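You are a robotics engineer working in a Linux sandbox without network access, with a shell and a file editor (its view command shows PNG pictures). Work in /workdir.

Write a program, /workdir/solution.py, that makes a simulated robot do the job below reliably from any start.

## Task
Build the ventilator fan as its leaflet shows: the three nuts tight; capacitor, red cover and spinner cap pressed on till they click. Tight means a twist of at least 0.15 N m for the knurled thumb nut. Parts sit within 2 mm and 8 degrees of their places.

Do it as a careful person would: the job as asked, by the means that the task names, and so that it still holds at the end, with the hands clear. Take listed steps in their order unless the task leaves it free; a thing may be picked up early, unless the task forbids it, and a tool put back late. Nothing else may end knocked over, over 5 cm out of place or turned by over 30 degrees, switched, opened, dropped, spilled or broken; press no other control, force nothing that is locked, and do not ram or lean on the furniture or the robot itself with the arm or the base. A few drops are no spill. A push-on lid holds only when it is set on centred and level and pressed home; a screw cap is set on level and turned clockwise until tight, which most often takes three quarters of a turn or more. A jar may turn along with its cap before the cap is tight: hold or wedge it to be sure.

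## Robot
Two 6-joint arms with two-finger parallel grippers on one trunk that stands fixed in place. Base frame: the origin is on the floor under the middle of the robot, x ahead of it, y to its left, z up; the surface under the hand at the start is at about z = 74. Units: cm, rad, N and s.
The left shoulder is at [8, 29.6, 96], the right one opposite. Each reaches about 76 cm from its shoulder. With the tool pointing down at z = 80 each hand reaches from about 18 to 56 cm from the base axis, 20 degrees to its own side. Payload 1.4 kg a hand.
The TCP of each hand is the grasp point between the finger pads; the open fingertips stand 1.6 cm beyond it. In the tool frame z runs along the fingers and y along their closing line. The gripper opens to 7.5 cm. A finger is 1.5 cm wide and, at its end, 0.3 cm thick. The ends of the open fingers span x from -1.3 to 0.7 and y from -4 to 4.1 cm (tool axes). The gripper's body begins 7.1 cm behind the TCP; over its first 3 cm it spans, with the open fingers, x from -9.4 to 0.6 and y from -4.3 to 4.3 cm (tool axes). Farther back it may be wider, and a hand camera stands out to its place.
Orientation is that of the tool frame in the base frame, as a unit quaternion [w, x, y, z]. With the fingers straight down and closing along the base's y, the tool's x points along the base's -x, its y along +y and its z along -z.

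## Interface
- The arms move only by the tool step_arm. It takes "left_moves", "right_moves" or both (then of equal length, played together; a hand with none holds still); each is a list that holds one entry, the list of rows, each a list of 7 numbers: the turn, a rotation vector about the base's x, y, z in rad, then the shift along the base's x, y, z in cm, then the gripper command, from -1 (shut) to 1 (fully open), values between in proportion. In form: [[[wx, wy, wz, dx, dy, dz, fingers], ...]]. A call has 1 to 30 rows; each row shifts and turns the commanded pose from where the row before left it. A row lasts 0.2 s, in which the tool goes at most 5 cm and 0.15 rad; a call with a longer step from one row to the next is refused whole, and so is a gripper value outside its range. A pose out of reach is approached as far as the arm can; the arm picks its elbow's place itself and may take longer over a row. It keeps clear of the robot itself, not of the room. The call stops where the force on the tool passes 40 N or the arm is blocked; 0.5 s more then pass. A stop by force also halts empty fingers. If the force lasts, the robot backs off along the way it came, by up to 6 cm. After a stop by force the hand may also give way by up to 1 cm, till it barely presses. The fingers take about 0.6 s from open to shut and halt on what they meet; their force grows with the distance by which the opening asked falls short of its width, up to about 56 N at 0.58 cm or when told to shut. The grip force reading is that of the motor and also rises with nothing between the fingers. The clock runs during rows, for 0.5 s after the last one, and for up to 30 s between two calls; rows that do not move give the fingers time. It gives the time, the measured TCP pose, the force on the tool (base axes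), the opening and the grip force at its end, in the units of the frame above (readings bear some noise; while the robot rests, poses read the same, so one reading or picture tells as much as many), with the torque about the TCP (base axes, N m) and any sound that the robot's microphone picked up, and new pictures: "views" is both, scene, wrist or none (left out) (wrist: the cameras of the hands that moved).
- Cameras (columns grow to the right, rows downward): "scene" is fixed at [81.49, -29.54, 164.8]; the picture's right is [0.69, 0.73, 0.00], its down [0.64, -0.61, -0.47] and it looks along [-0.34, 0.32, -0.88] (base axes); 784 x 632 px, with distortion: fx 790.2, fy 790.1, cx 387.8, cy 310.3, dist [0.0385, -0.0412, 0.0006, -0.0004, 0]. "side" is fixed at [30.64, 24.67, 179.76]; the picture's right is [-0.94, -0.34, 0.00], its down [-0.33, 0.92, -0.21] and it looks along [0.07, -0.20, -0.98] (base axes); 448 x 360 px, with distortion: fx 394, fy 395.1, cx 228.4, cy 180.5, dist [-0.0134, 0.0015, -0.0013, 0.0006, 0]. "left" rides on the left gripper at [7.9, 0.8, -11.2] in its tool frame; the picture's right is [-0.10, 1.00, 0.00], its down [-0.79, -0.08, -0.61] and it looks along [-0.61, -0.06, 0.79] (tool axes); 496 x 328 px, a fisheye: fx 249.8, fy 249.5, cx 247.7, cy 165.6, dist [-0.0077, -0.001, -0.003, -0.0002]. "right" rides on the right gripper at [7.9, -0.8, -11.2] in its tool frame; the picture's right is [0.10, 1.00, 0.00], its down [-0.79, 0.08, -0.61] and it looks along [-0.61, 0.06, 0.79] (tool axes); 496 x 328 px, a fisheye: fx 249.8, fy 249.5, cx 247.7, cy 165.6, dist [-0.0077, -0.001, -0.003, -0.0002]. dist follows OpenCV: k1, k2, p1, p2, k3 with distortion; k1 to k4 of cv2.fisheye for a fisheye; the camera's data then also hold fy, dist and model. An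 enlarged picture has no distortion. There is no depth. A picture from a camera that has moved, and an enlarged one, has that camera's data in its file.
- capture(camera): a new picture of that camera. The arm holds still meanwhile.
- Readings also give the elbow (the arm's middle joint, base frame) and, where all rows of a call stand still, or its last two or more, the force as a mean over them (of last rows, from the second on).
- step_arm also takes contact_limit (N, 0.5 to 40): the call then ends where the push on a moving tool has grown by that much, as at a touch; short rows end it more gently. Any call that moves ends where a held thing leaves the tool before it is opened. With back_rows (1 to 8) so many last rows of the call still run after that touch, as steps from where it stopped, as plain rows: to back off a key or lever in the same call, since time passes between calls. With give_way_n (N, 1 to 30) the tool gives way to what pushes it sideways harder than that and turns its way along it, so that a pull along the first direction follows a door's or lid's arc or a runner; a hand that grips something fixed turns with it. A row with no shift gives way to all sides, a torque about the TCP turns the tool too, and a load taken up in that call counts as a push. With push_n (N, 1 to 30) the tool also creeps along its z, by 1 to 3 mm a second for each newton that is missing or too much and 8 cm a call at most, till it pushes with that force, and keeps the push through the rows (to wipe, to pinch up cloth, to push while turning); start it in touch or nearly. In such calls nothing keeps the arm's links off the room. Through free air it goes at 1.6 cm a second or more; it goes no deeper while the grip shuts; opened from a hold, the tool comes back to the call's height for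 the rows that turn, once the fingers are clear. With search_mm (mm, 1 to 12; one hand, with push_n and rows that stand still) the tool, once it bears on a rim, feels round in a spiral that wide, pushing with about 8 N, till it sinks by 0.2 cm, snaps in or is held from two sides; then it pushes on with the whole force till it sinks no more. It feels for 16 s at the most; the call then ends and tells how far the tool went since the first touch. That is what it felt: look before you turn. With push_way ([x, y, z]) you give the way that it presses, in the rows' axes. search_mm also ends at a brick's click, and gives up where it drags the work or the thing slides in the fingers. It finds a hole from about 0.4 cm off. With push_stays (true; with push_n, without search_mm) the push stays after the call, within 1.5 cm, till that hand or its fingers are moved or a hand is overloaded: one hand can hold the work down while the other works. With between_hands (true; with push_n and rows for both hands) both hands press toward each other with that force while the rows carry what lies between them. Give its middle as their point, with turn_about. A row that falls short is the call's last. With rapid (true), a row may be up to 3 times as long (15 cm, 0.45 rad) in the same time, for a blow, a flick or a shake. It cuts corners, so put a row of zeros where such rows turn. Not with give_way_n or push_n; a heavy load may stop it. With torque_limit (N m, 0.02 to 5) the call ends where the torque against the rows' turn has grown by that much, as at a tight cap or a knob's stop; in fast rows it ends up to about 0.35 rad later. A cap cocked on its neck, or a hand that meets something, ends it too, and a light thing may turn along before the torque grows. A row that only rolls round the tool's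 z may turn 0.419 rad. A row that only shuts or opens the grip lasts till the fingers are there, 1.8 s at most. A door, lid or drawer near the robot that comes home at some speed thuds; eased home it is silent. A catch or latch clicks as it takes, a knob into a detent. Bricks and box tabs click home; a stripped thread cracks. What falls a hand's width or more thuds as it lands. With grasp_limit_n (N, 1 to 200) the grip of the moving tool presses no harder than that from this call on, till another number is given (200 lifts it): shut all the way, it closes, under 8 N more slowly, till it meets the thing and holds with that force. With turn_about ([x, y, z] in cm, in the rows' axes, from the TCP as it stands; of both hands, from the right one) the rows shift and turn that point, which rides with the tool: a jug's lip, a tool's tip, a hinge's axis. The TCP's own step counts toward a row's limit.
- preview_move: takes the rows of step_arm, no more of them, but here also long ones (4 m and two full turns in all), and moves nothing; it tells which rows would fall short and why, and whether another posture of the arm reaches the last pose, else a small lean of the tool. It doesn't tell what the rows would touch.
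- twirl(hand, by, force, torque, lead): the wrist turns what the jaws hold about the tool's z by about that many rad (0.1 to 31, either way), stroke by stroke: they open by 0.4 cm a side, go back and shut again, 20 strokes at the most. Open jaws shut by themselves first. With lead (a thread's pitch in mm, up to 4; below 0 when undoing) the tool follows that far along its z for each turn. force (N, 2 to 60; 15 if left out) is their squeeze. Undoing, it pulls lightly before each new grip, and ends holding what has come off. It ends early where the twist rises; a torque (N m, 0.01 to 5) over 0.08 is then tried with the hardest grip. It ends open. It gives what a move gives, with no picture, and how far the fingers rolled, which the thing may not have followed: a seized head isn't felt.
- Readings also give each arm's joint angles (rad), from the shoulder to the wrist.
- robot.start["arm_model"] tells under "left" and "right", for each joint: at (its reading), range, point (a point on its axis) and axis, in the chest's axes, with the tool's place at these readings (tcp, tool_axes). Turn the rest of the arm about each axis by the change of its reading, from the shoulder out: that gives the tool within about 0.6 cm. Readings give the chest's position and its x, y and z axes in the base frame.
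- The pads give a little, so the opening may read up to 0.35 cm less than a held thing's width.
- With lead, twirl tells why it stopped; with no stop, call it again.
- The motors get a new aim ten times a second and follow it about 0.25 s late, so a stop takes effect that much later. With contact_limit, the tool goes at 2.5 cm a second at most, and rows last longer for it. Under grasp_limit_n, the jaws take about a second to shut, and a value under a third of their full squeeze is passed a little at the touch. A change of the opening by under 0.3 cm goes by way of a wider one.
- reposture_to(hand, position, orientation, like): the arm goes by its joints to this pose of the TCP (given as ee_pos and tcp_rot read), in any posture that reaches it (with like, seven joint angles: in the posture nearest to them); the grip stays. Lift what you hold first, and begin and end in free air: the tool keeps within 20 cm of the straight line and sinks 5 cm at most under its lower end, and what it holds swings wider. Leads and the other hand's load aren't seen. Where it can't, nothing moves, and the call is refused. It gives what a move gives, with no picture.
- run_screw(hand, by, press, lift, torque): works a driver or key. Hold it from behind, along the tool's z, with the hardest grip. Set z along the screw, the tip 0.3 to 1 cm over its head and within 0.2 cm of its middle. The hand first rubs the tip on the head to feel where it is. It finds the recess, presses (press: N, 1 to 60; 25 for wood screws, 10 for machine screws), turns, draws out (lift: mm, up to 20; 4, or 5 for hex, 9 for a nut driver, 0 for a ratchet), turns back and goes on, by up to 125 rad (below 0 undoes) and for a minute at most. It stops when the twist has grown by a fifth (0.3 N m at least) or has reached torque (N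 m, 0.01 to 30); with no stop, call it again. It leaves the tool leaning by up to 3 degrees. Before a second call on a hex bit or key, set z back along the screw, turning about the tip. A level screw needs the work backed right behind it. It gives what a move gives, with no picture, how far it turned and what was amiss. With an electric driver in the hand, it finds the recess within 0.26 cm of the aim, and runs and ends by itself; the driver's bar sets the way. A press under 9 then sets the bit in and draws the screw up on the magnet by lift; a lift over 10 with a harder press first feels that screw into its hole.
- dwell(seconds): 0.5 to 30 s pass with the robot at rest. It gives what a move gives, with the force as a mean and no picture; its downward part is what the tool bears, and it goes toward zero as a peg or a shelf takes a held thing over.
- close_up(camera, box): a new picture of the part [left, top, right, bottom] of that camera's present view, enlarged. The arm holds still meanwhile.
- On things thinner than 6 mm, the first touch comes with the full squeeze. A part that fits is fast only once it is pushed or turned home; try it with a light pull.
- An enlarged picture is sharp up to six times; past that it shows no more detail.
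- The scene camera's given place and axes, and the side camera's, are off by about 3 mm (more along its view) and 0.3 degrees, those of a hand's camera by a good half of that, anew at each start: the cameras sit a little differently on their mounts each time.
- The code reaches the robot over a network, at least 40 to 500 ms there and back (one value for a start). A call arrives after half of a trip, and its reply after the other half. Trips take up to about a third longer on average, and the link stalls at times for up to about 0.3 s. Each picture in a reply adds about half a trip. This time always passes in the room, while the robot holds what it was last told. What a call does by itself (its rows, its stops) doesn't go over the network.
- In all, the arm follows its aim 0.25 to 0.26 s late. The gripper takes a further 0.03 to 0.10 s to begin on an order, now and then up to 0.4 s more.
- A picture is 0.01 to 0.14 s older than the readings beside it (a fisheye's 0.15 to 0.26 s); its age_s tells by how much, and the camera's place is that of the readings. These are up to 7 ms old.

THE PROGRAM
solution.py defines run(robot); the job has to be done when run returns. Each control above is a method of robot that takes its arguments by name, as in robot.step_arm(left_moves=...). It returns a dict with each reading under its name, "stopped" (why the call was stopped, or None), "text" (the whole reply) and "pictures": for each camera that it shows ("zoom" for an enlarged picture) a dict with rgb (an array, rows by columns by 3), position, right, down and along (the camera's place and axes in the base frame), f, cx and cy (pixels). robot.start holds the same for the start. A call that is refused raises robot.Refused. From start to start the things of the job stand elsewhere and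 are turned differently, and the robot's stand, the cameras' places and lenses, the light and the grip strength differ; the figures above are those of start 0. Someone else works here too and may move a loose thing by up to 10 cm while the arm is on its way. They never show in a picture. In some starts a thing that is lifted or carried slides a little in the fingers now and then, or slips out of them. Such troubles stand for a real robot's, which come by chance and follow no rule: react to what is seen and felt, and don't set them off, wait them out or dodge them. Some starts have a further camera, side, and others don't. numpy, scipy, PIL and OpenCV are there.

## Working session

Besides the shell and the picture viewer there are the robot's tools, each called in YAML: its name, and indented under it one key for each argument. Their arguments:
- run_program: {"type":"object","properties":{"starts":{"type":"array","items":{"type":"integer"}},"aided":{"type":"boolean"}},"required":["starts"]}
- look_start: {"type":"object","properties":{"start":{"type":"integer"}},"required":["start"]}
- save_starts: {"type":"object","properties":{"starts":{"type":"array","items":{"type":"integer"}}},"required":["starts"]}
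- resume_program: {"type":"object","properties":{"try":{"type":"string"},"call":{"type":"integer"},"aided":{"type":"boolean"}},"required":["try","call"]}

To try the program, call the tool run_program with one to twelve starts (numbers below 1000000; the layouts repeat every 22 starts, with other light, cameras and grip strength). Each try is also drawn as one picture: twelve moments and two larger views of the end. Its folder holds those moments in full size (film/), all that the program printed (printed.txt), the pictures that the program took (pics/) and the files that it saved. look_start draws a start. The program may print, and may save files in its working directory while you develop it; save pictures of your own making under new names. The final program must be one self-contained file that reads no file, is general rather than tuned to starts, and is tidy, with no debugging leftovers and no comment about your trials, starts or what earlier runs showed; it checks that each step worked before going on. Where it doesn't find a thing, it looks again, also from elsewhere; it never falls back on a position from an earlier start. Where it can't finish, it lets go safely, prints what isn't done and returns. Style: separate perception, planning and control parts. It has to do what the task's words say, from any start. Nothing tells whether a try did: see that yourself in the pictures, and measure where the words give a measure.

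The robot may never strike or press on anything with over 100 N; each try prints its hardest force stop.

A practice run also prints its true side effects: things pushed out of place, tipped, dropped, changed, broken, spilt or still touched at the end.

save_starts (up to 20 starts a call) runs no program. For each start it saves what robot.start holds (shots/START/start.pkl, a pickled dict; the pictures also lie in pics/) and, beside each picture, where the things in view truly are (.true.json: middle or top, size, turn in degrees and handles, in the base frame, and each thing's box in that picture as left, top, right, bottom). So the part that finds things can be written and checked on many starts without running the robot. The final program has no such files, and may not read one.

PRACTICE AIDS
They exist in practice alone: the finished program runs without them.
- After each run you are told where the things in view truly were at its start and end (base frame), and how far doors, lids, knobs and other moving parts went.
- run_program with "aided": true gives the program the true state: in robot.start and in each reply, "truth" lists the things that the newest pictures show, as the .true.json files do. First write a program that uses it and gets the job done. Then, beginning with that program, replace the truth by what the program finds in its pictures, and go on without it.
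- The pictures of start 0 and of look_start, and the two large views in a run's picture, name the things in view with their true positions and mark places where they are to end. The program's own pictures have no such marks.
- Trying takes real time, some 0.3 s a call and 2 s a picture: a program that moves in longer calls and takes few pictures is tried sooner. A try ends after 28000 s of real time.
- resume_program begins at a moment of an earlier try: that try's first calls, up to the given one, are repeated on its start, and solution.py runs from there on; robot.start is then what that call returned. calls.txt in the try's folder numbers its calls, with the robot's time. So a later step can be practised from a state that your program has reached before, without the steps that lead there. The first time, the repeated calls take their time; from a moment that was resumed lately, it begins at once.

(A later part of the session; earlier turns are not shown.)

```bash
cd /workdir && cat src/g_finding.py && cat dev/ed.py
```

```text
# ======================================================================================
# Perception: finding things anywhere in a picture
# ======================================================================================

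WORKPLACE = np.array([[17.0, -49.0], [82.0, 52.0]])

# For each material its brightness, redness and blueness against the table's, and how far they vary.
# Some have a second look: in glare, or where they mirror the board.
GLARE = (0.9, 0.06, 0.06), (0.2, 0.09, 0.09)
PALETTE = {
    "table": [((0.0, 0.005, 0.0), (0.2, 0.03, 0.03))],
    "plate": [((0.22, 0.0, 0.03), (0.3, 0.035, 0.03))],
    "wood": [((0.1, 0.36, -0.33), (0.35, 0.07, 0.09))],
    "grey": [((0.45, 0.1, 0.05), (0.35, 0.03, 0.035)), GLARE],
    "steel": [((0.05, 0.11, 0.03), (0.5, 0.04, 0.05)), ((0.1, 0.2, -0.05), (0.3, 0.04, 0.05)), GLARE],
    "white": [((0.65, 0.12, 0.02), (0.33, 0.045, 0.055)), GLARE],
    "black": [((-0.9, 0.1, 0.03), (0.3, 0.08, 0.08)), ((-0.65, 0.3, -0.13), (0.22, 0.07, 0.08))],
    "brown": [((-0.45, 0.3, -0.04), (0.35, 0.08, 0.08))],
    "red": [((-0.15, 1.05, 0.03), (0.4, 0.33, 0.09))],
    "copper": [((-0.15, 0.62, -0.45), (0.4, 0.13, 0.17))],
    "orange": [((-0.05, 0.66, -0.68), (0.4, 0.1, 0.18))],
    "brass": [((-0.2, 0.3, -0.77), (0.4, 0.07, 0.17))],
    "teal": [((0.12, -0.62, 0.13), (0.35, 0.18, 0.06))],
}


def stitched(whole, tiles, zoom=2.7):
    """One enlarged picture from tiles, each brought to the exposure of the whole picture."""
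    size = tuple(int(zoom * side) for side in whole["rgb"].shape[1::-1])
    result = {**whole, "rgb": np.zeros((size[1], size[0], 3), np.uint8)}
    result.update({key: zoom * whole[key] for key in ("f", "cx", "cy")})
    for tile in tiles:
        def mapping(target):
            scale = target["f"] / tile["f"]
            return np.array([[scale, 0, target["cx"] - scale * tile["cx"]],
                             [0, scale, target["cy"] - scale * tile["cy"]]])
        same = cv2.warpAffine(whole["rgb"], mapping(whole), tile["rgb"].shape[1::-1], flags=cv2.WARP_INVERSE_MAP)
        pair = np.array([image[::6, ::6].reshape(-1, 3) for image in (same, tile["rgb"])], float)
        pair = pair[:, ((pair > 25) & (pair < 235)).all((0, 2))]
        gain = np.median(pair[0] / pair[1], 0) if pair.size else np.ones(3)
        cv2.warpAffine(cv2.transform(tile["rgb"], np.diag(gain)), mapping(result), size, result["rgb"],
                       cv2.INTER_LINEAR, cv2.BORDER_TRANSPARENT)
    return result


def in_workplace(points):
    return ((points[..., :2] > WORKPLACE[0]) & (points[..., :2] < WORKPLACE[1])).all(-1)


def pixel_grid(low, high, count):
    return np.stack(np.meshgrid(*np.linspace(low, high, count).T), -1).reshape(-1, 2)


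def attitudes(kind, tilts):
    """The turns that a thing may have at these tilts, in steps fine enough for a fit to start from."""
    stride = np.clip(0.6 / max(kind.radius, kind.height / 2), 0.1, 0.5)
    for tilt in tilts:
        if tilt % 180 == 0:
            spins, yaws = [0], np.arange(0, max(kind.period, stride), stride)
        else:
            spins, yaws = [0, np.pi / 2] if kind.period else [0], np.arange(0, 2 * np.pi, stride)
        if tilt <= 90 or not kind.two_ended:
            for spin, yaw in itertools.product(spins, yaws):
                yield rot(yaw * EZ) @ rot(np.radians(tilt) * EX) @ rot(spin * EZ)


class Finder:
    """Looks for things in one view: first for patches of their colour, then for their edges.

    For a hand's view, hand is the gripper. That camera also sees things from their shaded side.
    """

    def __init__(self, view, room, hand=None):
        self.view, self.room, self.hiding = view, room, [hand] if hand else []
        self.latitude = np.float32([2.0, 1.2, 1.2] if hand else [1, 1, 1])
        self.scale = view.scale(view.at_height(view.size / 2, TABLE))
        self.shrink = min(1.0, 9 / self.scale)
        small = cv2.resize(view.rgb, None, fx=self.shrink, fy=self.shrink, interpolation=cv2.INTER_AREA)
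        self.hues = cv2.transform(np.log(small + np.float32(12)), np.array([[1 / 3] * 3, [1, -1, 0], [0, -1, 1]]))
        self.hues -= self.table_hue()
        self.hues[..., 0] -= self.lighting()
        self.likeness = functools.cache(self._likeness)

    def sample(self, image, pixels):
        places = np.clip((pixels + 0.5) * self.shrink, 0, np.array(image.shape[1::-1]) - 1).astype(int)
        return image[places[:, 1], places[:, 0]]

    def known(self, rays):
        """Distance along each ray to the known thing that it meets first, and the colour there."""
        depth, colours = np.full(len(rays), np.inf), np.full(len(rays), "table", object)
        for body in self.room.things + self.hiding:
            distance, colour = body.cast(self.view.eye, rays)
            nearer = distance < depth
            depth[nearer], colours[nearer] = distance[nearer], colour[nearer]
        return depth, colours

    def table_hue(self):
        pixels = pixel_grid([0, 0], self.view.size - 1, 70)
        x, y, _ = self.view.at_height(pixels, TABLE).T
        colours = self.known(self.view.rays(pixels))[1]
        plain = np.isin(colours, ["table", "plate", "wood"])
        inner = plain & (x > 24) & (x < 68) & (np.abs(y) < 40)
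        chosen = inner if inner.sum() > 200 else plain
        hues = self.sample(self.hues, pixels[chosen]) - [PALETTE[colour][0][0] for colour in colours[chosen]]
        typical = np.abs(hues - np.median(hues, 0))[:, 1:].max(1)
        return np.median(hues[typical <= np.median(typical)], 0)

    def lighting(self):
        """How much brighter than elsewhere the table is round each pixel."""
        coarse = cv2.resize(self.hues, None, fx=0.125, fy=0.125, interpolation=cv2.INTER_NEAREST)
        table = np.float32((np.abs(coarse) < [0.7, 0.05, 0.04]).all(-1))
        total, weight = (cv2.GaussianBlur(image, (0, 0), 3.0) for image in (table * coarse[..., 0], table))
        return cv2.resize(total / (weight + 0.02), self.hues.shape[1::-1])

    def _likeness(self, colour):
        """From 0 to 1 for each pixel: how much it looks like a material."""
        if colour in ("print", "blank"):
            white = cv2.morphologyEx(self.likeness("white"), cv2.MORPH_CLOSE, np.ones((5, 5)))
            ink = cv2.morphologyEx(self.hues[..., 0], cv2.MORPH_BLACKHAT, np.ones((5, 5))) > 0.12
            inked = np.minimum(6 * cv2.GaussianBlur(cv2.erode(white, np.ones((3, 3))) * ink, (0, 0), 2.0), 1)
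            return white * (0.3 + 0.7 * (inked if colour == "print" else 1 - inked))
        latitude = 1 if colour in ("table", "plate") else self.latitude
        misses = np.min([np.square((self.hues - middle) / (tolerance * latitude)).sum(-1)
                         for middle, tolerance in np.float32(PALETTE[colour])], 0)
        likeness = 1 / (1 + (misses / 5) ** 3)
        return likeness if colour in ("table", "plate") else likeness * (1 - self.likeness("table"))

    def patches(self, kind, count):
        """The pixels at which the patches most like a kind's lie."""
        colour, width, height = kind.patch
        coarse = min(1.0, 8 / (width * self.scale * self.shrink))
        likeness = cv2.resize(self.likeness(colour), None, fx=coarse, fy=coarse, interpolation=cv2.INTER_AREA)
        size = width * self.scale * self.shrink * coarse
        blobs = cv2.GaussianBlur(likeness, (0, 0), 0.33 * size) - cv2.GaussianBlur(likeness, (0, 0), 0.8 * size)
        rows, columns = np.nonzero((blobs >= cv2.dilate(blobs, np.ones((5, 5)))) & (blobs > 0.04))
        pixels = (np.stack([columns, rows], 1)[np.argsort(-blobs[rows, columns])] + 0.5) / (coarse * self.shrink) - 0.5
        pixels = pixels[in_workplace(self.view.at_height(pixels, TABLE + height))]
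        return [pixel for pixel in pixels if not self.explained(pixel, kind) and self.on_table(pixel, width)][:count]

    def explained(self, pixel, kind):
        """Whether most of a patch's colour belongs to things that are known already."""
        colour, width, _ = kind.patch
        pixels = pixel_grid(pixel - 0.45 * width * self.scale, pixel + 0.45 * width * self.scale, 7)
        likeness = self.sample(self.likeness(colour), pixels)
        colours = self.known(self.view.rays(pixels))[1]
        return likeness @ np.isin(colours, ["table", "wood", "plate", "brown"]) < 0.4 * likeness.sum()

    def on_table(self, pixel, width):
        """Whether a patch has the table or the board round it, as the leaflet's drawings have not."""
        angles = np.linspace(0, 2 * np.pi, 40)[:, None]
        ring = pixel + (0.6 * width + 1.5) * self.scale * np.hstack([np.cos(angles), np.sin(angles)])
        grounds = [self.sample(self.likeness(colour), ring) for colour in ("table", "wood", "plate")]
        return np.max(grounds, 0).mean() > 0.25

    def colour_score(self, thing):
        """From 0 to 1: how well the picture shows the colours that a thing would have."""
        corners = self.view.project(thing.outline())
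        pixels = pixel_grid(corners.min(0), corners.max(0), 22)
        pixels = pixels[self.view.shows(pixels)]
        rays = self.view.rays(pixels)
        depth, colours = thing.cast(self.view.eye, rays)
        colours[depth >= self.known(rays)[0]] = ""
        shown = [(self.sample(self.likeness(colour), pixels[colours == colour])) for colour in set(colours) - {""}]
        return sum(v.mean() * len(v) ** 0.5 for v in shown) / (sum(len(v) ** 0.5 for v in shown) + 1e-9)

    def starts(self, kind, pixel, turn):
        """The poses with this turn in which a thing would rest with its patch at a pixel."""
        patch, foot = turn[:, 2] * kind.patch[2], (kind.outline @ turn[2]).min()
        for level in {self.room.support(self.view.at_height(pixel, TABLE + z)) for z in (0, 2, 4)}:
            yield pose(turn, self.view.at_height(pixel, level - foot + patch[2]) - patch)

    def steadiness(self, thing):
        """From 0 to 1: how likely a thing is to lie so. It needs something under it, and room."""
        corners = thing.outline()
        lowest = corners[corners[:, 2] < corners[:, 2].min() + 0.15].mean(0)
        gap = min([other.distance(np.vstack([corners, thing.middle])).min() for other in self.room.things] + [9])
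        if abs(self.room.support(lowest) - lowest[2]) > 0.45 or gap < -0.4:
            return 0.0
        if thing.tilt < 0.1:
            return 1.0
        propped = gap < 0.3 and lowest[2] < TABLE + 0.4 and thing.kind.height < 2 * thing.kind.radius
        return 0.8 if abs(thing.tilt - np.pi / 2) < 0.12 else 0.7 if propped or thing.tilt > 3.04 else 0.5

    def best_pose(self, kind, pixel, tilts):
        """The likeliest pose of a thing at a patch, and its merit."""
        scale = self.view.scale(self.view.at_height(pixel, TABLE))
        leeway = 0.5 + 0.15 * max(kind.patch[1], 1.5 * kind.height)
        view = self.view.around(pixel, (np.hypot(kind.radius, kind.height) + 0.5 + leeway) * scale, 360)
        reach = leeway * scale * view.f / self.view.f
        others = [body for body in self.room.things if self.near(body, pixel, kind)] + self.hiding
        guesses = []
        for turn in attitudes(kind, tilts):
            for at in self.starts(kind, pixel, turn):
                edges = Edges(view, Body(kind.solids, at), others)
                if len(edges.points) > 8:
                    (score, shift), = edges.best_shifts(at, reach)
                    middle = carry(at, kind.middle)
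                    at = shifted(at, view.at_height(view.project(middle) + shift, middle[2]) - middle)
                    guesses.append((score * edges.share ** 0.3, Thing(kind, at)))
        guesses = sorted(guesses, key=lambda guess: -guess[0])[:24]
        guesses = sorted(guesses, key=lambda guess: -guess[0] * self.colour_score(guess[1]))
        best, best_merit = None, 0.0
        for _, thing in guesses[:3 if len(tilts) == 1 else 6]:
            for radius in (8, 3):
                fit = fit_pose(view, thing, resting_spread(thing), others, radius)
                thing.at = fit.at
            merit = fit.score * fit.share ** 0.3 * self.colour_score(thing) * self.steadiness(thing)
            if merit > best_merit:
                best, best_merit = thing, merit
        return best, best_merit

    def near(self, thing, pixel, kind):
        away = thing.middle - self.view.eye
        size = sum(np.hypot(k.radius, k.height) for k in (kind, thing.kind))
        return norm(np.cross(away, self.view.rays(pixel))) < size

    def rival(self, thing):
        """The pose on the other side of the board's edge that would look the same, if there is one."""
        foot = thing.outline()[:, 2].min()
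        for level in {self.room.support(thing.middle + shift) for shift in pixel_grid([-2, -2], [2, 2], 3) @ [EX, EY]}:
            if abs(level - foot) > 0.6:
                middle = self.view.at_height(self.view.project(thing.middle), thing.middle[2] + level - foot)
                return shifted(thing.at, middle - thing.middle)
        return None

    def find(self, wanted, tilts, least, spare):
        """Adds to the room the missing things of the wanted kinds that show with at least this merit."""
        wanted = [kind for kind in self.room.missing() if kind in wanted]
        finds = [(*self.best_pose(kind, pixel, tilts), pixel) for kind in dict.fromkeys(wanted)
                 for pixel in self.patches(kind, wanted.count(kind) + spare)]
        for thing, merit, pixel in sorted(finds, key=lambda find: -find[1]):
            if merit < least or thing.kind not in wanted or self.room.is_ruled_out(thing):
                continue
            if not self.explained(pixel, thing.kind) and self.steadiness(thing):
                wanted.remove(thing.kind)
                thing.rival = self.rival(thing) if thing.kind.radius < 4 else None
                thing.doubtful = thing.kind is not BOARD and (merit < 0.25 or thing.tilt > 0.1)
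                self.room.things.append(thing)

    def find_surroundings(self):
        """The wall runs along the board's left. The leaflet stands behind the board and to its right."""
        board, = self.room.of_kind(BOARD)
        at = shifted(upright(*board.at[:2, 3], TABLE), (21, -24, 0))
        view = self.view.around(self.view.project(carry(at, LEAFLET.middle)), 45 * self.scale, 500)
        fit = search_pose(view, Body(LEAFLET.solids, at), spread_of([2.5, 3.5, 0.05], [0.002, 0.002, 0.03]))
        self.room.things.append(Thing(LEAFLET, fit.at if fit.score > 0.2 else at))
        self.room.left = board.middle[1] + 25.5

    def find_missing(self, kinds=tuple(KIT)):
        """Large things first, as they hide others; then clear cases before faint and slanting ones."""
        kinds = set(kinds)
        self.find(kinds & {BOARD, FRAME}, [0], 0.15, 2)
        if self.room.of_kind(BOARD) and not self.room.of_kind(LEAFLET):
            self.find_surroundings()
        parts = kinds - {BOARD, FRAME}
        self.find(parts & {PROPELLER, SHIELD, STATOR}, [0], 0.25, 2)
        self.find(parts - {FUSE}, [0], 0.33, 10)
        self.find(parts, [0, 90, 180], 0.18, 5)
        self.find(parts, [30, 60, 120, 150], 0.16, 1)


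def frame_in_scene(view, frame, error):
    """The pose at which the scene camera shows the frame, if that is about so far from where it is thought."""
    view = view.around(view.project(frame.middle), (14 + 3 * error) * view.scale(frame.middle), 500)
    spread = spread_of([error, error, 0.05], [0.002, 0.002, 0.04])
    solids = [Body(part.solids, part.at) for part in frame.fitted if error < 2]
    fits = [search_pose(view, Body(frame.solids, frame.at @ upright(0, 0, 0, yaw)), spread, solids)
            for yaw in ([0] if error < 2 else degrees(-60, 60, 6))]
    fit = max(fits, key=lambda fit: fit.score)
    return fit.at if fit.score > 0.15 else None
def sub(path, old, new, count=1):
    path='/workdir/src/'+path if '/' not in path else path
    s=open(path).read(); assert old in s,(path,old); open(path,'w').write(s.replace(old,new,count))
def between(path, a, b, new):
    path='/workdir/src/'+path if '/' not in path else path
    s=open(path).read(); i=s.index(a); j=s.index(b,i) if b else len(s); open(path,'w').write(s[:i]+new+s[j:])
G,H,I,J,D,F,E_='g_finding.py','h_planning.py','i_arm.py','j_job.py','d_parts.py','f_calibration.py','e_fitting.py'
```

```bash
cd /workdir && cat src/h_planning.py
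```

```text
# ======================================================================================
# Planning: the room, and clearances in it
# ======================================================================================

class Room:
    """The things on the table, the bounds of the table itself, and finds that proved false."""

    def __init__(self):
        self.things, self.ruled_out, self.last_missed = [], [], np.array([70, 10, TABLE])
        self.near, self.left = 18.5, 40.0

    @property
    def frame(self):
        return self.of_kind(FRAME)[0]

    def of_kind(self, kind):
        return [thing for thing in self.things if thing.kind is kind]

    def loose(self, kind=None):
        fixed = [part for thing in self.things for part in thing.fitted]
        return [thing for thing in self.without(*fixed)
                if thing.kind not in (BOARD, LEAFLET, FRAME) and kind in (None, thing.kind)]

    def missing(self):
        return [kind for kind in dict.fromkeys(KIT) for _ in range(KIT.count(kind) - len(self.of_kind(kind)))]

    def without(self, *things):
        return [thing for thing in self.things if thing not in things]

    def cleared_of(self, *things):
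        """The room as it would be without some things."""
        room = copy.copy(self)
        room.things = self.without(*things)
        return room

    def around(self, thing):
        """The things that stand in the same column as a thing."""
        return [other for other in self.without(thing) if norm((other.middle - thing.middle)[:2]) < 1]

    def is_ruled_out(self, thing):
        return any(other.kind is thing.kind and norm(other.middle - thing.middle) < 2 for other in self.ruled_out)

    def support(self, place):
        """The height of the table, the board or the frame's plate under a place."""
        for thing in self.of_kind(BOARD) + self.of_kind(FRAME):
            slab = thing.solids[0]
            if (np.abs(carry(inverse(thing.at), [*place[:2], TABLE])[:2]) < slab.half[:2]).all():
                return TABLE + slab.middle[2] + slab.half[2]
        return TABLE

    def bounds_clearance(self, points):
        x, y, z = points.T
        return min((z - TABLE).min(), (self.left - y).min(), np.maximum(x - self.near, z - TABLE - 14).min())


def clearance(body, corners, things):
    """How far a body with these corners stays from some things; exact up to about 2 cm."""
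    low, high = corners.min(0) - 2, corners.max(0) + 2
    least, clouds = 2.0, []
    for thing in things:
        size = thing.kind.radius + thing.kind.height / 2
        if (thing.middle + size > low).all() and (thing.middle - size < high).all():
            cloud = carry(thing.at, thing.kind.cloud)
            clouds.append(cloud[((cloud > low) & (cloud < high)).all(1)])
            if thing.kind.radius > 2.5:
                least = min(least, thing.distance(corners).min())
    if clouds and len(points := np.vstack(clouds)):
        least = min(least, body.distance(points).min())
    return least


def hand_clearance(room, tool, opening, things):
    """The hand's least distance from the things, and that from the table and its bounds."""
    hand = Body(finger_solids(round(10 * opening)) + PALM + CAMERA_MOUNT, tool)
    corners = hand.outline()
    return clearance(hand, corners, things), room.bounds_clearance(corners)


def load_clearance(room, kind, at, things):
    corners = carry(at, kind.outline)
    return min(clearance(Body(kind.solids, at), corners, things), room.bounds_clearance(corners))


def footprint_distance(thing, points):
    planes = ConvexHull(thing.outline()[:, :2]).equations
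    return (points[:, :2] @ planes[:, :2].T + planes[:, 2]).max(1)


def backed_off(tool, distance):
    return shifted(tool, -distance * tool[:3, 2])


def awkwardness(arm, tools):
    """A cost for how near its limits an arm comes at some poses; None if one is out of reach."""
    worst = 0.0
    for tool in tools:
        q = arm.calibration.readings(tool)
        if q is None:
            return None
        worst = max(worst, 0.25 * abs(q[5]) + 0.4 * abs(q[4] - np.pi / 2) + 2 * max(0, 0.7 - q[2])
                    + 4 * max(0, 0.1 - limit_margin(q)))
    return worst


def crowding(room, tools, opening, things, least=0.05):
    """A cost for how near the hand comes to things at some poses; None if it meets one."""
    worst = 0.0
    for tool in tools:
        from_things, from_bounds = hand_clearance(room, tool, opening, things)
        if from_things < least or from_bounds < 0.05:
            return None
        worst = max(worst, 3 * max(0, 0.7 - from_things))
    return worst


def cheapest(options, *stages):
    """A good option and its cost. Each stage adds a cost, or None to reject; later ones run only as needed."""
    queue = [(0.0, k, 0, 0.0, option) for k, option in enumerate(options)]
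    while queue:
        _, k, done, cost, option = heapq.heappop(queue)
        if done == len(stages):
            return option, cost
        if (extra := stages[done](option)) is not None:
            heapq.heappush(queue, (cost + extra - 0.5 * done, k, done + 1, cost + extra, option))
    return None, np.inf


def widest_opening(room, tool, width, things):
    """How far the fingers can open from a width, there and on their way out."""
    for spare in (1.6, 1.2, 0.8):
        opening = min(width + spare, WIDEST)
        if all(hand_clearance(room, backed_off(tool, back), opening, things)[0] > 0.2 for back in (0, 1.5)):
            return opening
    return min(width + 0.5, WIDEST)


def way_up(room, thing):
    """How far a thing must rise till it is off any peg or holder."""
    return next((rise for rise in (1.3, 2.2) if load_clearance(
        room, thing.kind, shifted(thing.at, (rise - 0.7) * EZ), room.without(thing)) > 0.1), 3.0)


def way_out(room, tool, thing):
    """How far the hand must back off till its fingers are past a thing."""
    for distance in np.arange(2.0, 12, 0.5):
        if hand_clearance(room, backed_off(tool, distance), 0, [thing])[0] > 1.2:
            return distance
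    return 12.0


# ======================================================================================
# Planning: grips
# ======================================================================================

LEANS = degrees(-35, 55)


class Grip:
    """A way to hold a thing: hold is the tool's pose in the thing's frame at the pose start."""

    def __init__(self, start, hold, width, cost):
        self.start, self.hold, self.width, self.cost = start, hold, width, cost
        self.tool, self.opening = start @ hold, WIDEST


def flipped(thing):
    return thing.at @ turned(np.eye(4), np.pi * EX, thing.kind.middle)


def closing_lines(at, width):
    """The level lines along which the fingers can close on a band, in its thing's frame, and the widths."""
    up = at[2, :3]
    if not np.isscalar(width):
        return [(sign * line, w) for line, w in zip((EX, EY), width) for sign in (1, -1) if abs(line @ up) < 0.35]
    if abs(up[2]) > 0.98:
        return [(rot([0, 0, angle])[:, 1], width) for angle in degrees(0, 350, 10)]
    return [(sign * unit(np.cross(EZ, up)), width) for sign in (1, -1)]


def reaching(room, thing, at, turn, point, depth):
    """The hold whose fingertips go so far past a point of a thing, or as far as the ground lets them."""
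    sine, _, cosine = -(at[:3, :3] @ turn)[2]
    floor = min(thing.outline()[:, 2].min(), room.support(thing.middle))
    beyond = min(depth, (carry(at, point)[2] - floor - 0.17 - 0.58 * abs(sine)) / cosine)
    return pose(turn, point - turn[:, 2] * (FINGERTIP - beyond))


def band_grips(room, thing, leans):
    """Grips round a thing's axis. Their lean is the tilt that the tool has when the thing is upright."""
    starts = [thing.at] + [flipped(thing)] * thing.kind.two_ended
    for at, (band, low, high) in itertools.product(starts, thing.kind.bands):
        for (line, width), lean in itertools.product(closing_lines(at, band), leans):
            turn = tool_turn(np.arctan2(-line[0], line[1]), lean)
            slant = angle_between(at[:3, :3] @ turn[:, 2], -EZ)
            depth = np.clip((high - low) / 2, 0.25, 0.9)
            lowest = min(low + depth * max(0, np.cos(lean)) + 0.58 * abs(np.sin(lean)), high - 0.15)
            heights = [lowest] + [high - 0.45] * int(lean < -0.3 and high - lowest > 0.7)
            for height in heights if slant < 0.99 else []:
                yield Grip(at, reaching(room, thing, at, turn, EZ * height, depth), width, (abs(lean) + slant) / 2)


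def plain_grips(room, thing):
    """Grips across a thing's thickest part, however it lies."""
    kind, axes = thing.kind, thing.at[:3, :3]
    point = EZ * kind.patch[2]
    lines = [(line, np.ptp(kind.outline @ line)) for line, _ in closing_lines(thing.at, kind.bands[0][0])]
    if abs(axes[2, 2]) < 0.1 and kind.height < 5.5:
        lines, point = lines + [(EZ, kind.height), (-EZ, kind.height)], kind.middle
    for (line, width), tilt in itertools.product(lines, LEANS):
        x, y, _ = axes @ line
        turn = axes.T @ tool_turn(np.arctan2(-x, y), tilt)
        if width < WIDEST - 0.6:
            yield Grip(thing.at, reaching(room, thing, thing.at, turn, point, 0.7), width, abs(tilt))


def entry_cost(room, thing, grip):
    """A cost for getting the fingers round a thing. It chooses how far they open for that."""
    if hand_clearance(room, grip.tool, grip.width + 0.4, [thing])[0] < 0:
        return None
    way_in = [backed_off(grip.tool, distance) for distance in (0, 1.5, 3)]
    for spare, extra in ((1.6, 0.0), (1.0, 0.4), (0.6, 1.0)):
        grip.opening = min(grip.width + spare, WIDEST)
        if (cost := crowding(room, way_in, grip.opening, room.without(thing))) is not None:
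            return cost + extra
    return None


def best_grip(room, arm, thing, grips, onward=lambda grip: 0.0, near=None):
    """The best grip with which an arm can lift a thing, and its cost; near is a tool pose to keep close to."""
    def reach(grip):
        cost = awkwardness(arm, [grip.tool, shifted(grip.tool, 1.5 * EZ), backed_off(grip.tool, 4)])
        change = 0 if near is None or cost is None else 2 * norm(offset_between(near, grip.tool)[3:])
        return None if cost is None else cost + grip.cost + change

    if norm((thing.middle - arm.linkage.base)[:2]) > 74:
        return None, np.inf
    return cheapest(grips, reach, functools.partial(entry_cost, room, thing), onward)


# ======================================================================================
# Planning: errands, in each of which an arm takes a thing and sets it down elsewhere
# ======================================================================================

SITE = np.array([33.0, 0.0])


def best_release(room, arm, hold, width, places, rise, things, onward=lambda at: 0.0):
    """The best of some (cost, pose) pairs for a held thing that comes from so far above, and its cost."""
    def tools(at):
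        return [shifted(at @ hold, EZ * height) for height in (0, rise, rise / 2)]

    def reach(place):
        cost = awkwardness(arm, tools(place[1])[:2] + [shifted(place[1] @ hold, -0.7 * EZ)])
        return None if cost is None else cost + place[0]

    best, cost = cheapest(places, reach, lambda place: crowding(room, tools(place[1]), width + 0.6, things),
                          lambda place: onward(place[1]))
    return best and best[1], cost


def turns_of(at, period):
    return [at @ upright(0, 0, 0, angle) for angle in np.arange(0, 2 * np.pi - 0.01, period or np.radians(10))]


def free_spots(room, arm, thing, takers, keep_clear):
    """Some (cost, place) pairs on the table that have room round them and suit an arm and one of the takers."""
    x, y = np.meshgrid(np.arange(room.near + 6, 50, 1.5), np.arange(-44, room.left - 7, 1.5))
    spots = np.stack([x.ravel(), y.ravel()], 1)
    size = max(thing.kind.radius, thing.kind.height / 2)
    gaps = np.min([footprint_distance(other, spots) for other in [*room.without(thing), *keep_clear]], 0) - size
    reach = np.min([norm(spots - taker.linkage.base[:2]) for taker in takers], 0)
    gaps[reach > 46] = 0
    costs = (0.4 * np.maximum(5.5 - gaps, 0) + 0.25 * np.maximum(np.abs(reach - 35) - 5, 0)
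             + 0.1 * np.maximum(norm(spots - arm.linkage.base[:2]) - 42, 0)
             + 0.015 * norm(spots - thing.middle[:2]) + 0.15 * np.maximum(29 - spots[:, 0], 0))
    chosen = []
    for k in np.argsort(costs):
        if gaps[k] > 1.2 and len(chosen) < 7 and all(norm(spots[k] - spot) > 5 for _, spot in chosen):
            chosen.append((costs[k], spots[k]))
    return chosen


def resting_places(kind, turn, spots):
    """The (cost, pose) pairs for a thing with some turn, and any turn about the vertical, at these spots."""
    at = pose(turn, -(turn @ kind.middle) * [1, 1, 0] - EZ * (kind.outline @ turn[2]).min())
    return [(cost, upright(*spot, TABLE, yaw) @ at) for cost, spot in spots for yaw in degrees(0, 345, 15)]


class Errand:
    """Takes a thing to a free spot and stands it upright there, for one of the takers to go on with."""

    rise = 1.5

    def __init__(self, room, arm, thing, takers=(), keep_clear=()):
        self.room, self.arm, self.thing = room, arm, thing
        self.takers, self.keep_clear = takers or [arm], keep_clear
        self.grip, self.cost = None, np.inf

    def grips(self):
        return band_grips(self.room, self.thing, LEANS)

    def spots(self):
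        return free_spots(self.room, self.arm, self.thing, self.takers, self.keep_clear)

    def places(self, hold):
        return resting_places(self.thing.kind, np.eye(3), self.spots)

    def onward(self, at):
        return 0.0

    def release(self, hold, width, drop=0.0):
        """The best pose in which to let the thing go, up to drop over its place, and its cost."""
        places = [(cost, shifted(at, drop * EZ)) for cost, at in self.places(hold)]
        return best_release(self.room, self.arm, hold, width, places, self.rise, self.room.without(self.thing),
                            self.onward)

    def destination(self):
        """Where to let the thing go, as it truly lies in the fingers; None if there is no such pose."""
        places = (self.release(self.arm.hold, self.arm.grip.width, drop)[0] for drop in (0, 0.15, 0.3, 0.5))
        return next((place for place in places if place is not None), None)

    def sort_of(self, hold):
        """What the release depends on."""
        return tuple(hold[2].round(1))

    def plan(self, near=None):
        costs = {}

        def release_cost(grip):
            key = grip.width, self.sort_of(grip.hold)
            if key not in costs:
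                costs[key] = self.release(grip.hold, grip.width)[1]
            return costs[key] if np.isfinite(costs[key]) else None

        self.grip, self.cost = best_grip(self.room, self.arm, self.thing, self.grips(), release_cost, near)
        self.cost += self.thing.misses
        return self


class Relaying(Errand):
    """Lays a thing on its side where one of the arms can take it and right it."""

    def grips(self):
        return plain_grips(self.room, self.thing)

    def places(self, hold):
        turn = self.thing.at[:3, :3]
        if abs(turn[2, 2]) < 0.25:
            return resting_places(self.thing.kind, turn, self.spots)
        return [place for sign in (1, -1)
                for place in resting_places(self.thing.kind, rot(sign * np.pi / 2 * hold[:3, 1]), self.spots)]

    def onward(self, at):
        laid, room = Thing(self.thing.kind, at), self.room.cleared_of(self.thing)
        cost = min(best_grip(room, arm, laid, band_grips(room, laid, LEANS))[1] for arm in self.takers)
        return 0.5 * cost if np.isfinite(cost) else None

    def sort_of(self, hold):
        return tuple(hold[2].round(1)) if abs(self.thing.at[2, 2]) > 0.25 else tuple(hold[:3, :3].round(1).ravel())


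class Fitting(Errand):
    """Takes a part to its place on the frame."""

    def __init__(self, room, arm, thing, step):
        super().__init__(room, arm, thing)
        self.step, self.rise = step, step.gates[0] + 2.4

    def grips(self):
        return band_grips(self.room, self.thing, self.step.leans)

    def places(self, hold):
        return [(2 * short, shifted(at, short * EZ)) for short in np.arange(0, self.step.short + 0.01, 0.125)
                for at in turns_of(self.room.frame.at @ self.step.place, self.step.period)]

    def sort_of(self, hold):
        return super().sort_of(hold), round(10 * (yaw_of(hold @ pose(DOWN)) % self.step.period)) if self.step.period else 0


class Siting(Errand):
    """Takes the frame to where both arms work well."""

    def __init__(self, room, arm, site):
        super().__init__(room, arm, room.frame)
        self.site = site

    def places(self, hold):
        return [(10 * abs(yaw), self.site @ upright(0, 0, 0, yaw)) for yaw in (0, 0.06, -0.06)]

    def sort_of(self, hold):
        return tuple(hold[:3].round(2).ravel())


def site_cost(at):
    """The frame stands best in the middle, with no stud between the shaft and the robot."""
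    x, y = np.abs(at[:2, 3] - SITE)
    stud, holder = carry(at, [[*stud, 0] for stud in STUDS])[:, 0].min(), carry(at, [*HOLDER, 0])[0]
    return 0.06 * x * x + 0.04 * y * y + 0.8 * max(0, 30.5 - stud) + 0.6 * max(0, 27.5 - holder)


def in_the_way(room, site):
    """The things that lie where the frame is to stand."""
    plate = Thing(FRAME, site)
    return [thing for thing in room.without(room.frame)
            if footprint_distance(plate, carry(thing.at, thing.kind.cloud)).min() < 1.0]


def choose_site(room, arms):
    """A pose for the frame to which an arm can bring it, with as little as can be to clear away."""
    frame = room.frame
    sites = [upright(*SITE + shift, TABLE, yaw) for shift in pixel_grid([-2, -8], [6, 8], 5)
             for yaw in yaw_of(frame.at) + degrees(-80, 80, 20)]

    def clearing(site):
        things = in_the_way(room, site)
        return 2.5 * len(things) if all(thing in room.loose() and thing.kind is not ROTOR for thing in things) else None

    def carrying(site):
        if site is frame.at:
            return 0.0
        cost = min(Siting(room.cleared_of(*in_the_way(room, site)), arm, site).plan().cost for arm in arms)
        return 1 + 0.3 * cost if np.isfinite(cost) else None

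    return cheapest([frame.at, *sites], site_cost, clearing, carrying)[0]


def first_feasible(*groups):
    """The cheapest errand of the first group that has one which can be done."""
    for errands in groups:
        best = min((errand.plan() for errand in errands), key=lambda errand: errand.cost, default=None)
        if best and best.grip:
            return best
    return None


def removal(room, arms, thing, keep_clear):
    """An errand that takes a thing out of the way."""
    return first_feasible([Errand(room, arm, thing, arms, keep_clear) for arm in arms],
                          [Relaying(room, arm, thing, arms, keep_clear) for arm in arms])


def next_errand(room, arms, step, clearing=True):
    """The errand that fits a part for a step, or else one that makes that easier."""
    things = room.loose(step.kind)
    pairs = list(itertools.product(arms, things))
    hold = pose(DOWN, EZ * (step.kind.bands[0][2] + FINGERTIP - 0.4))
    takers = [arm for arm in arms if Fitting(room, arm, things[0], step).release(hold, 2.0)[0] is not None] or arms
    errand = first_feasible([Fitting(room, arm, thing, step) for arm, thing in pairs],
                            [Errand(room, arm, thing, takers) for arm, thing in pairs if step.kind is not ROTOR],
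                            [Relaying(room, arm, thing, takers) for arm, thing in pairs])
    if errand or not clearing:
        return errand
    gaps = {other: min(norm(other.middle - thing.middle) for thing in things) - other.kind.radius
            for other in room.loose() if other not in things}
    for other in sorted(gaps, key=gaps.get)[:4]:
        if next_errand(room.cleared_of(other), arms, step, False) and (errand := removal(room, arms, other, [other])):
            return errand
    return None


def nut_stroke(room, arm, step, hold, things):
    """A nut's pose at the start of the longest clockwise stroke that the hand can make, and the stroke's angle."""
    places = turns_of(room.frame.at @ step.place, 0)[::-1]
    free = [awkwardness(arm, [at @ hold, shifted(at @ hold, 3.5 * EZ)]) is not None
            and crowding(room, [at @ hold], 3.4, things) is not None
            and crowding(room, [at @ hold], 3.4, room.of_kind(ROTOR), 0.4) is not None for at in places]
    runs = [len(list(itertools.takewhile(bool, free[k:] + free[:k]))) - 1 for k in range(len(free))]
    first, count = int(np.argmax(runs)), min(max(runs), 17)
    if count < 4:
        return None, 0.0
    return places[(first + (max(runs) - count) // 2) % len(places)], count * 2 * np.pi / len(places)


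# ======================================================================================
# Planning: viewpoints and routes
# ======================================================================================

def viewpoint(room, arm, point, distance, swerve=0.0, tilt=0.1):
    """A pose of the tool, high over all things, from which its camera sees a point; None if there is none."""
    way = (point - arm.linkage.base) * [1, 1, 0]
    turn = tool_turn(np.arctan2(way[1], way[0]) + swerve, tilt)
    best = pose(turn, point - turn @ (arm.calibration.lens()[:3, 3] + distance * np.array([-0.35, 0, 0.94])))
    for pull, height in itertools.product(sorted(range(-8, 30, 2), key=abs), (87, 92)):
        tool = shifted(best, EZ * max(0, height - best[2, 3]) - pull * unit(way))
        if arm.calibration.readings(tool, 0.08) is not None and min(hand_clearance(room, tool, WIDEST, room.things)) > 1.9:
            return tool
    return None


def raised(arm, tool, height):
    """Joint readings for the tool lifted to a height, and drawn in as far as that takes."""
    tool = shifted(tool, EZ * max(0, height - tool[2, 3]))
    inward = unit((arm.linkage.base - tool[:3, 3]) * [1, 1, 0])
    for pull in sorted(range(-12, 25), key=abs):
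        q = arm.calibration.readings(shifted(tool, inward * pull))
        if q is not None:
            return q
    return None


def route(room, arm, goal):
    """Joint readings along the lowest way to the goal's on which the hand and its load stay clear."""
    things = room.without(arm.load)

    def gap(q):
        tool = arm.calibration.tool(q)
        least = min(hand_clearance(room, tool, arm.opening, things))
        if arm.load:
            least = min(least, load_clearance(room, arm.load.kind, tool @ inverse(arm.hold), things))
        return least

    ends = [(arm.linkage.tool(q)[:3, 3], gap(q)) for q in (arm.q, goal)]
    best, best_shortfall = [arm.q, goal], np.inf
    for height in (0, 80, 84, 88, 92, 96, 100):
        vias = [raised(arm, arm.calibration.tool(q), height) for q in (arm.q, goal)]
        path = [arm.q] + [q for q in vias if q is not None] + [goal]
        shortfall = 0.0
        for q in strung(np.array(path), 0.04):
            place = arm.linkage.tool(q)[:3, 3]
            wanted = min(1.8, *(free - 0.15 + 0.3 * norm((place - end)[:2]) for end, free in ends))
            shortfall = max(shortfall, wanted - gap(q))
            if shortfall >= best_shortfall:
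                break
        if shortfall < best_shortfall:
            best, best_shortfall = path, shortfall
        if shortfall <= 0:
            break
    return best
```

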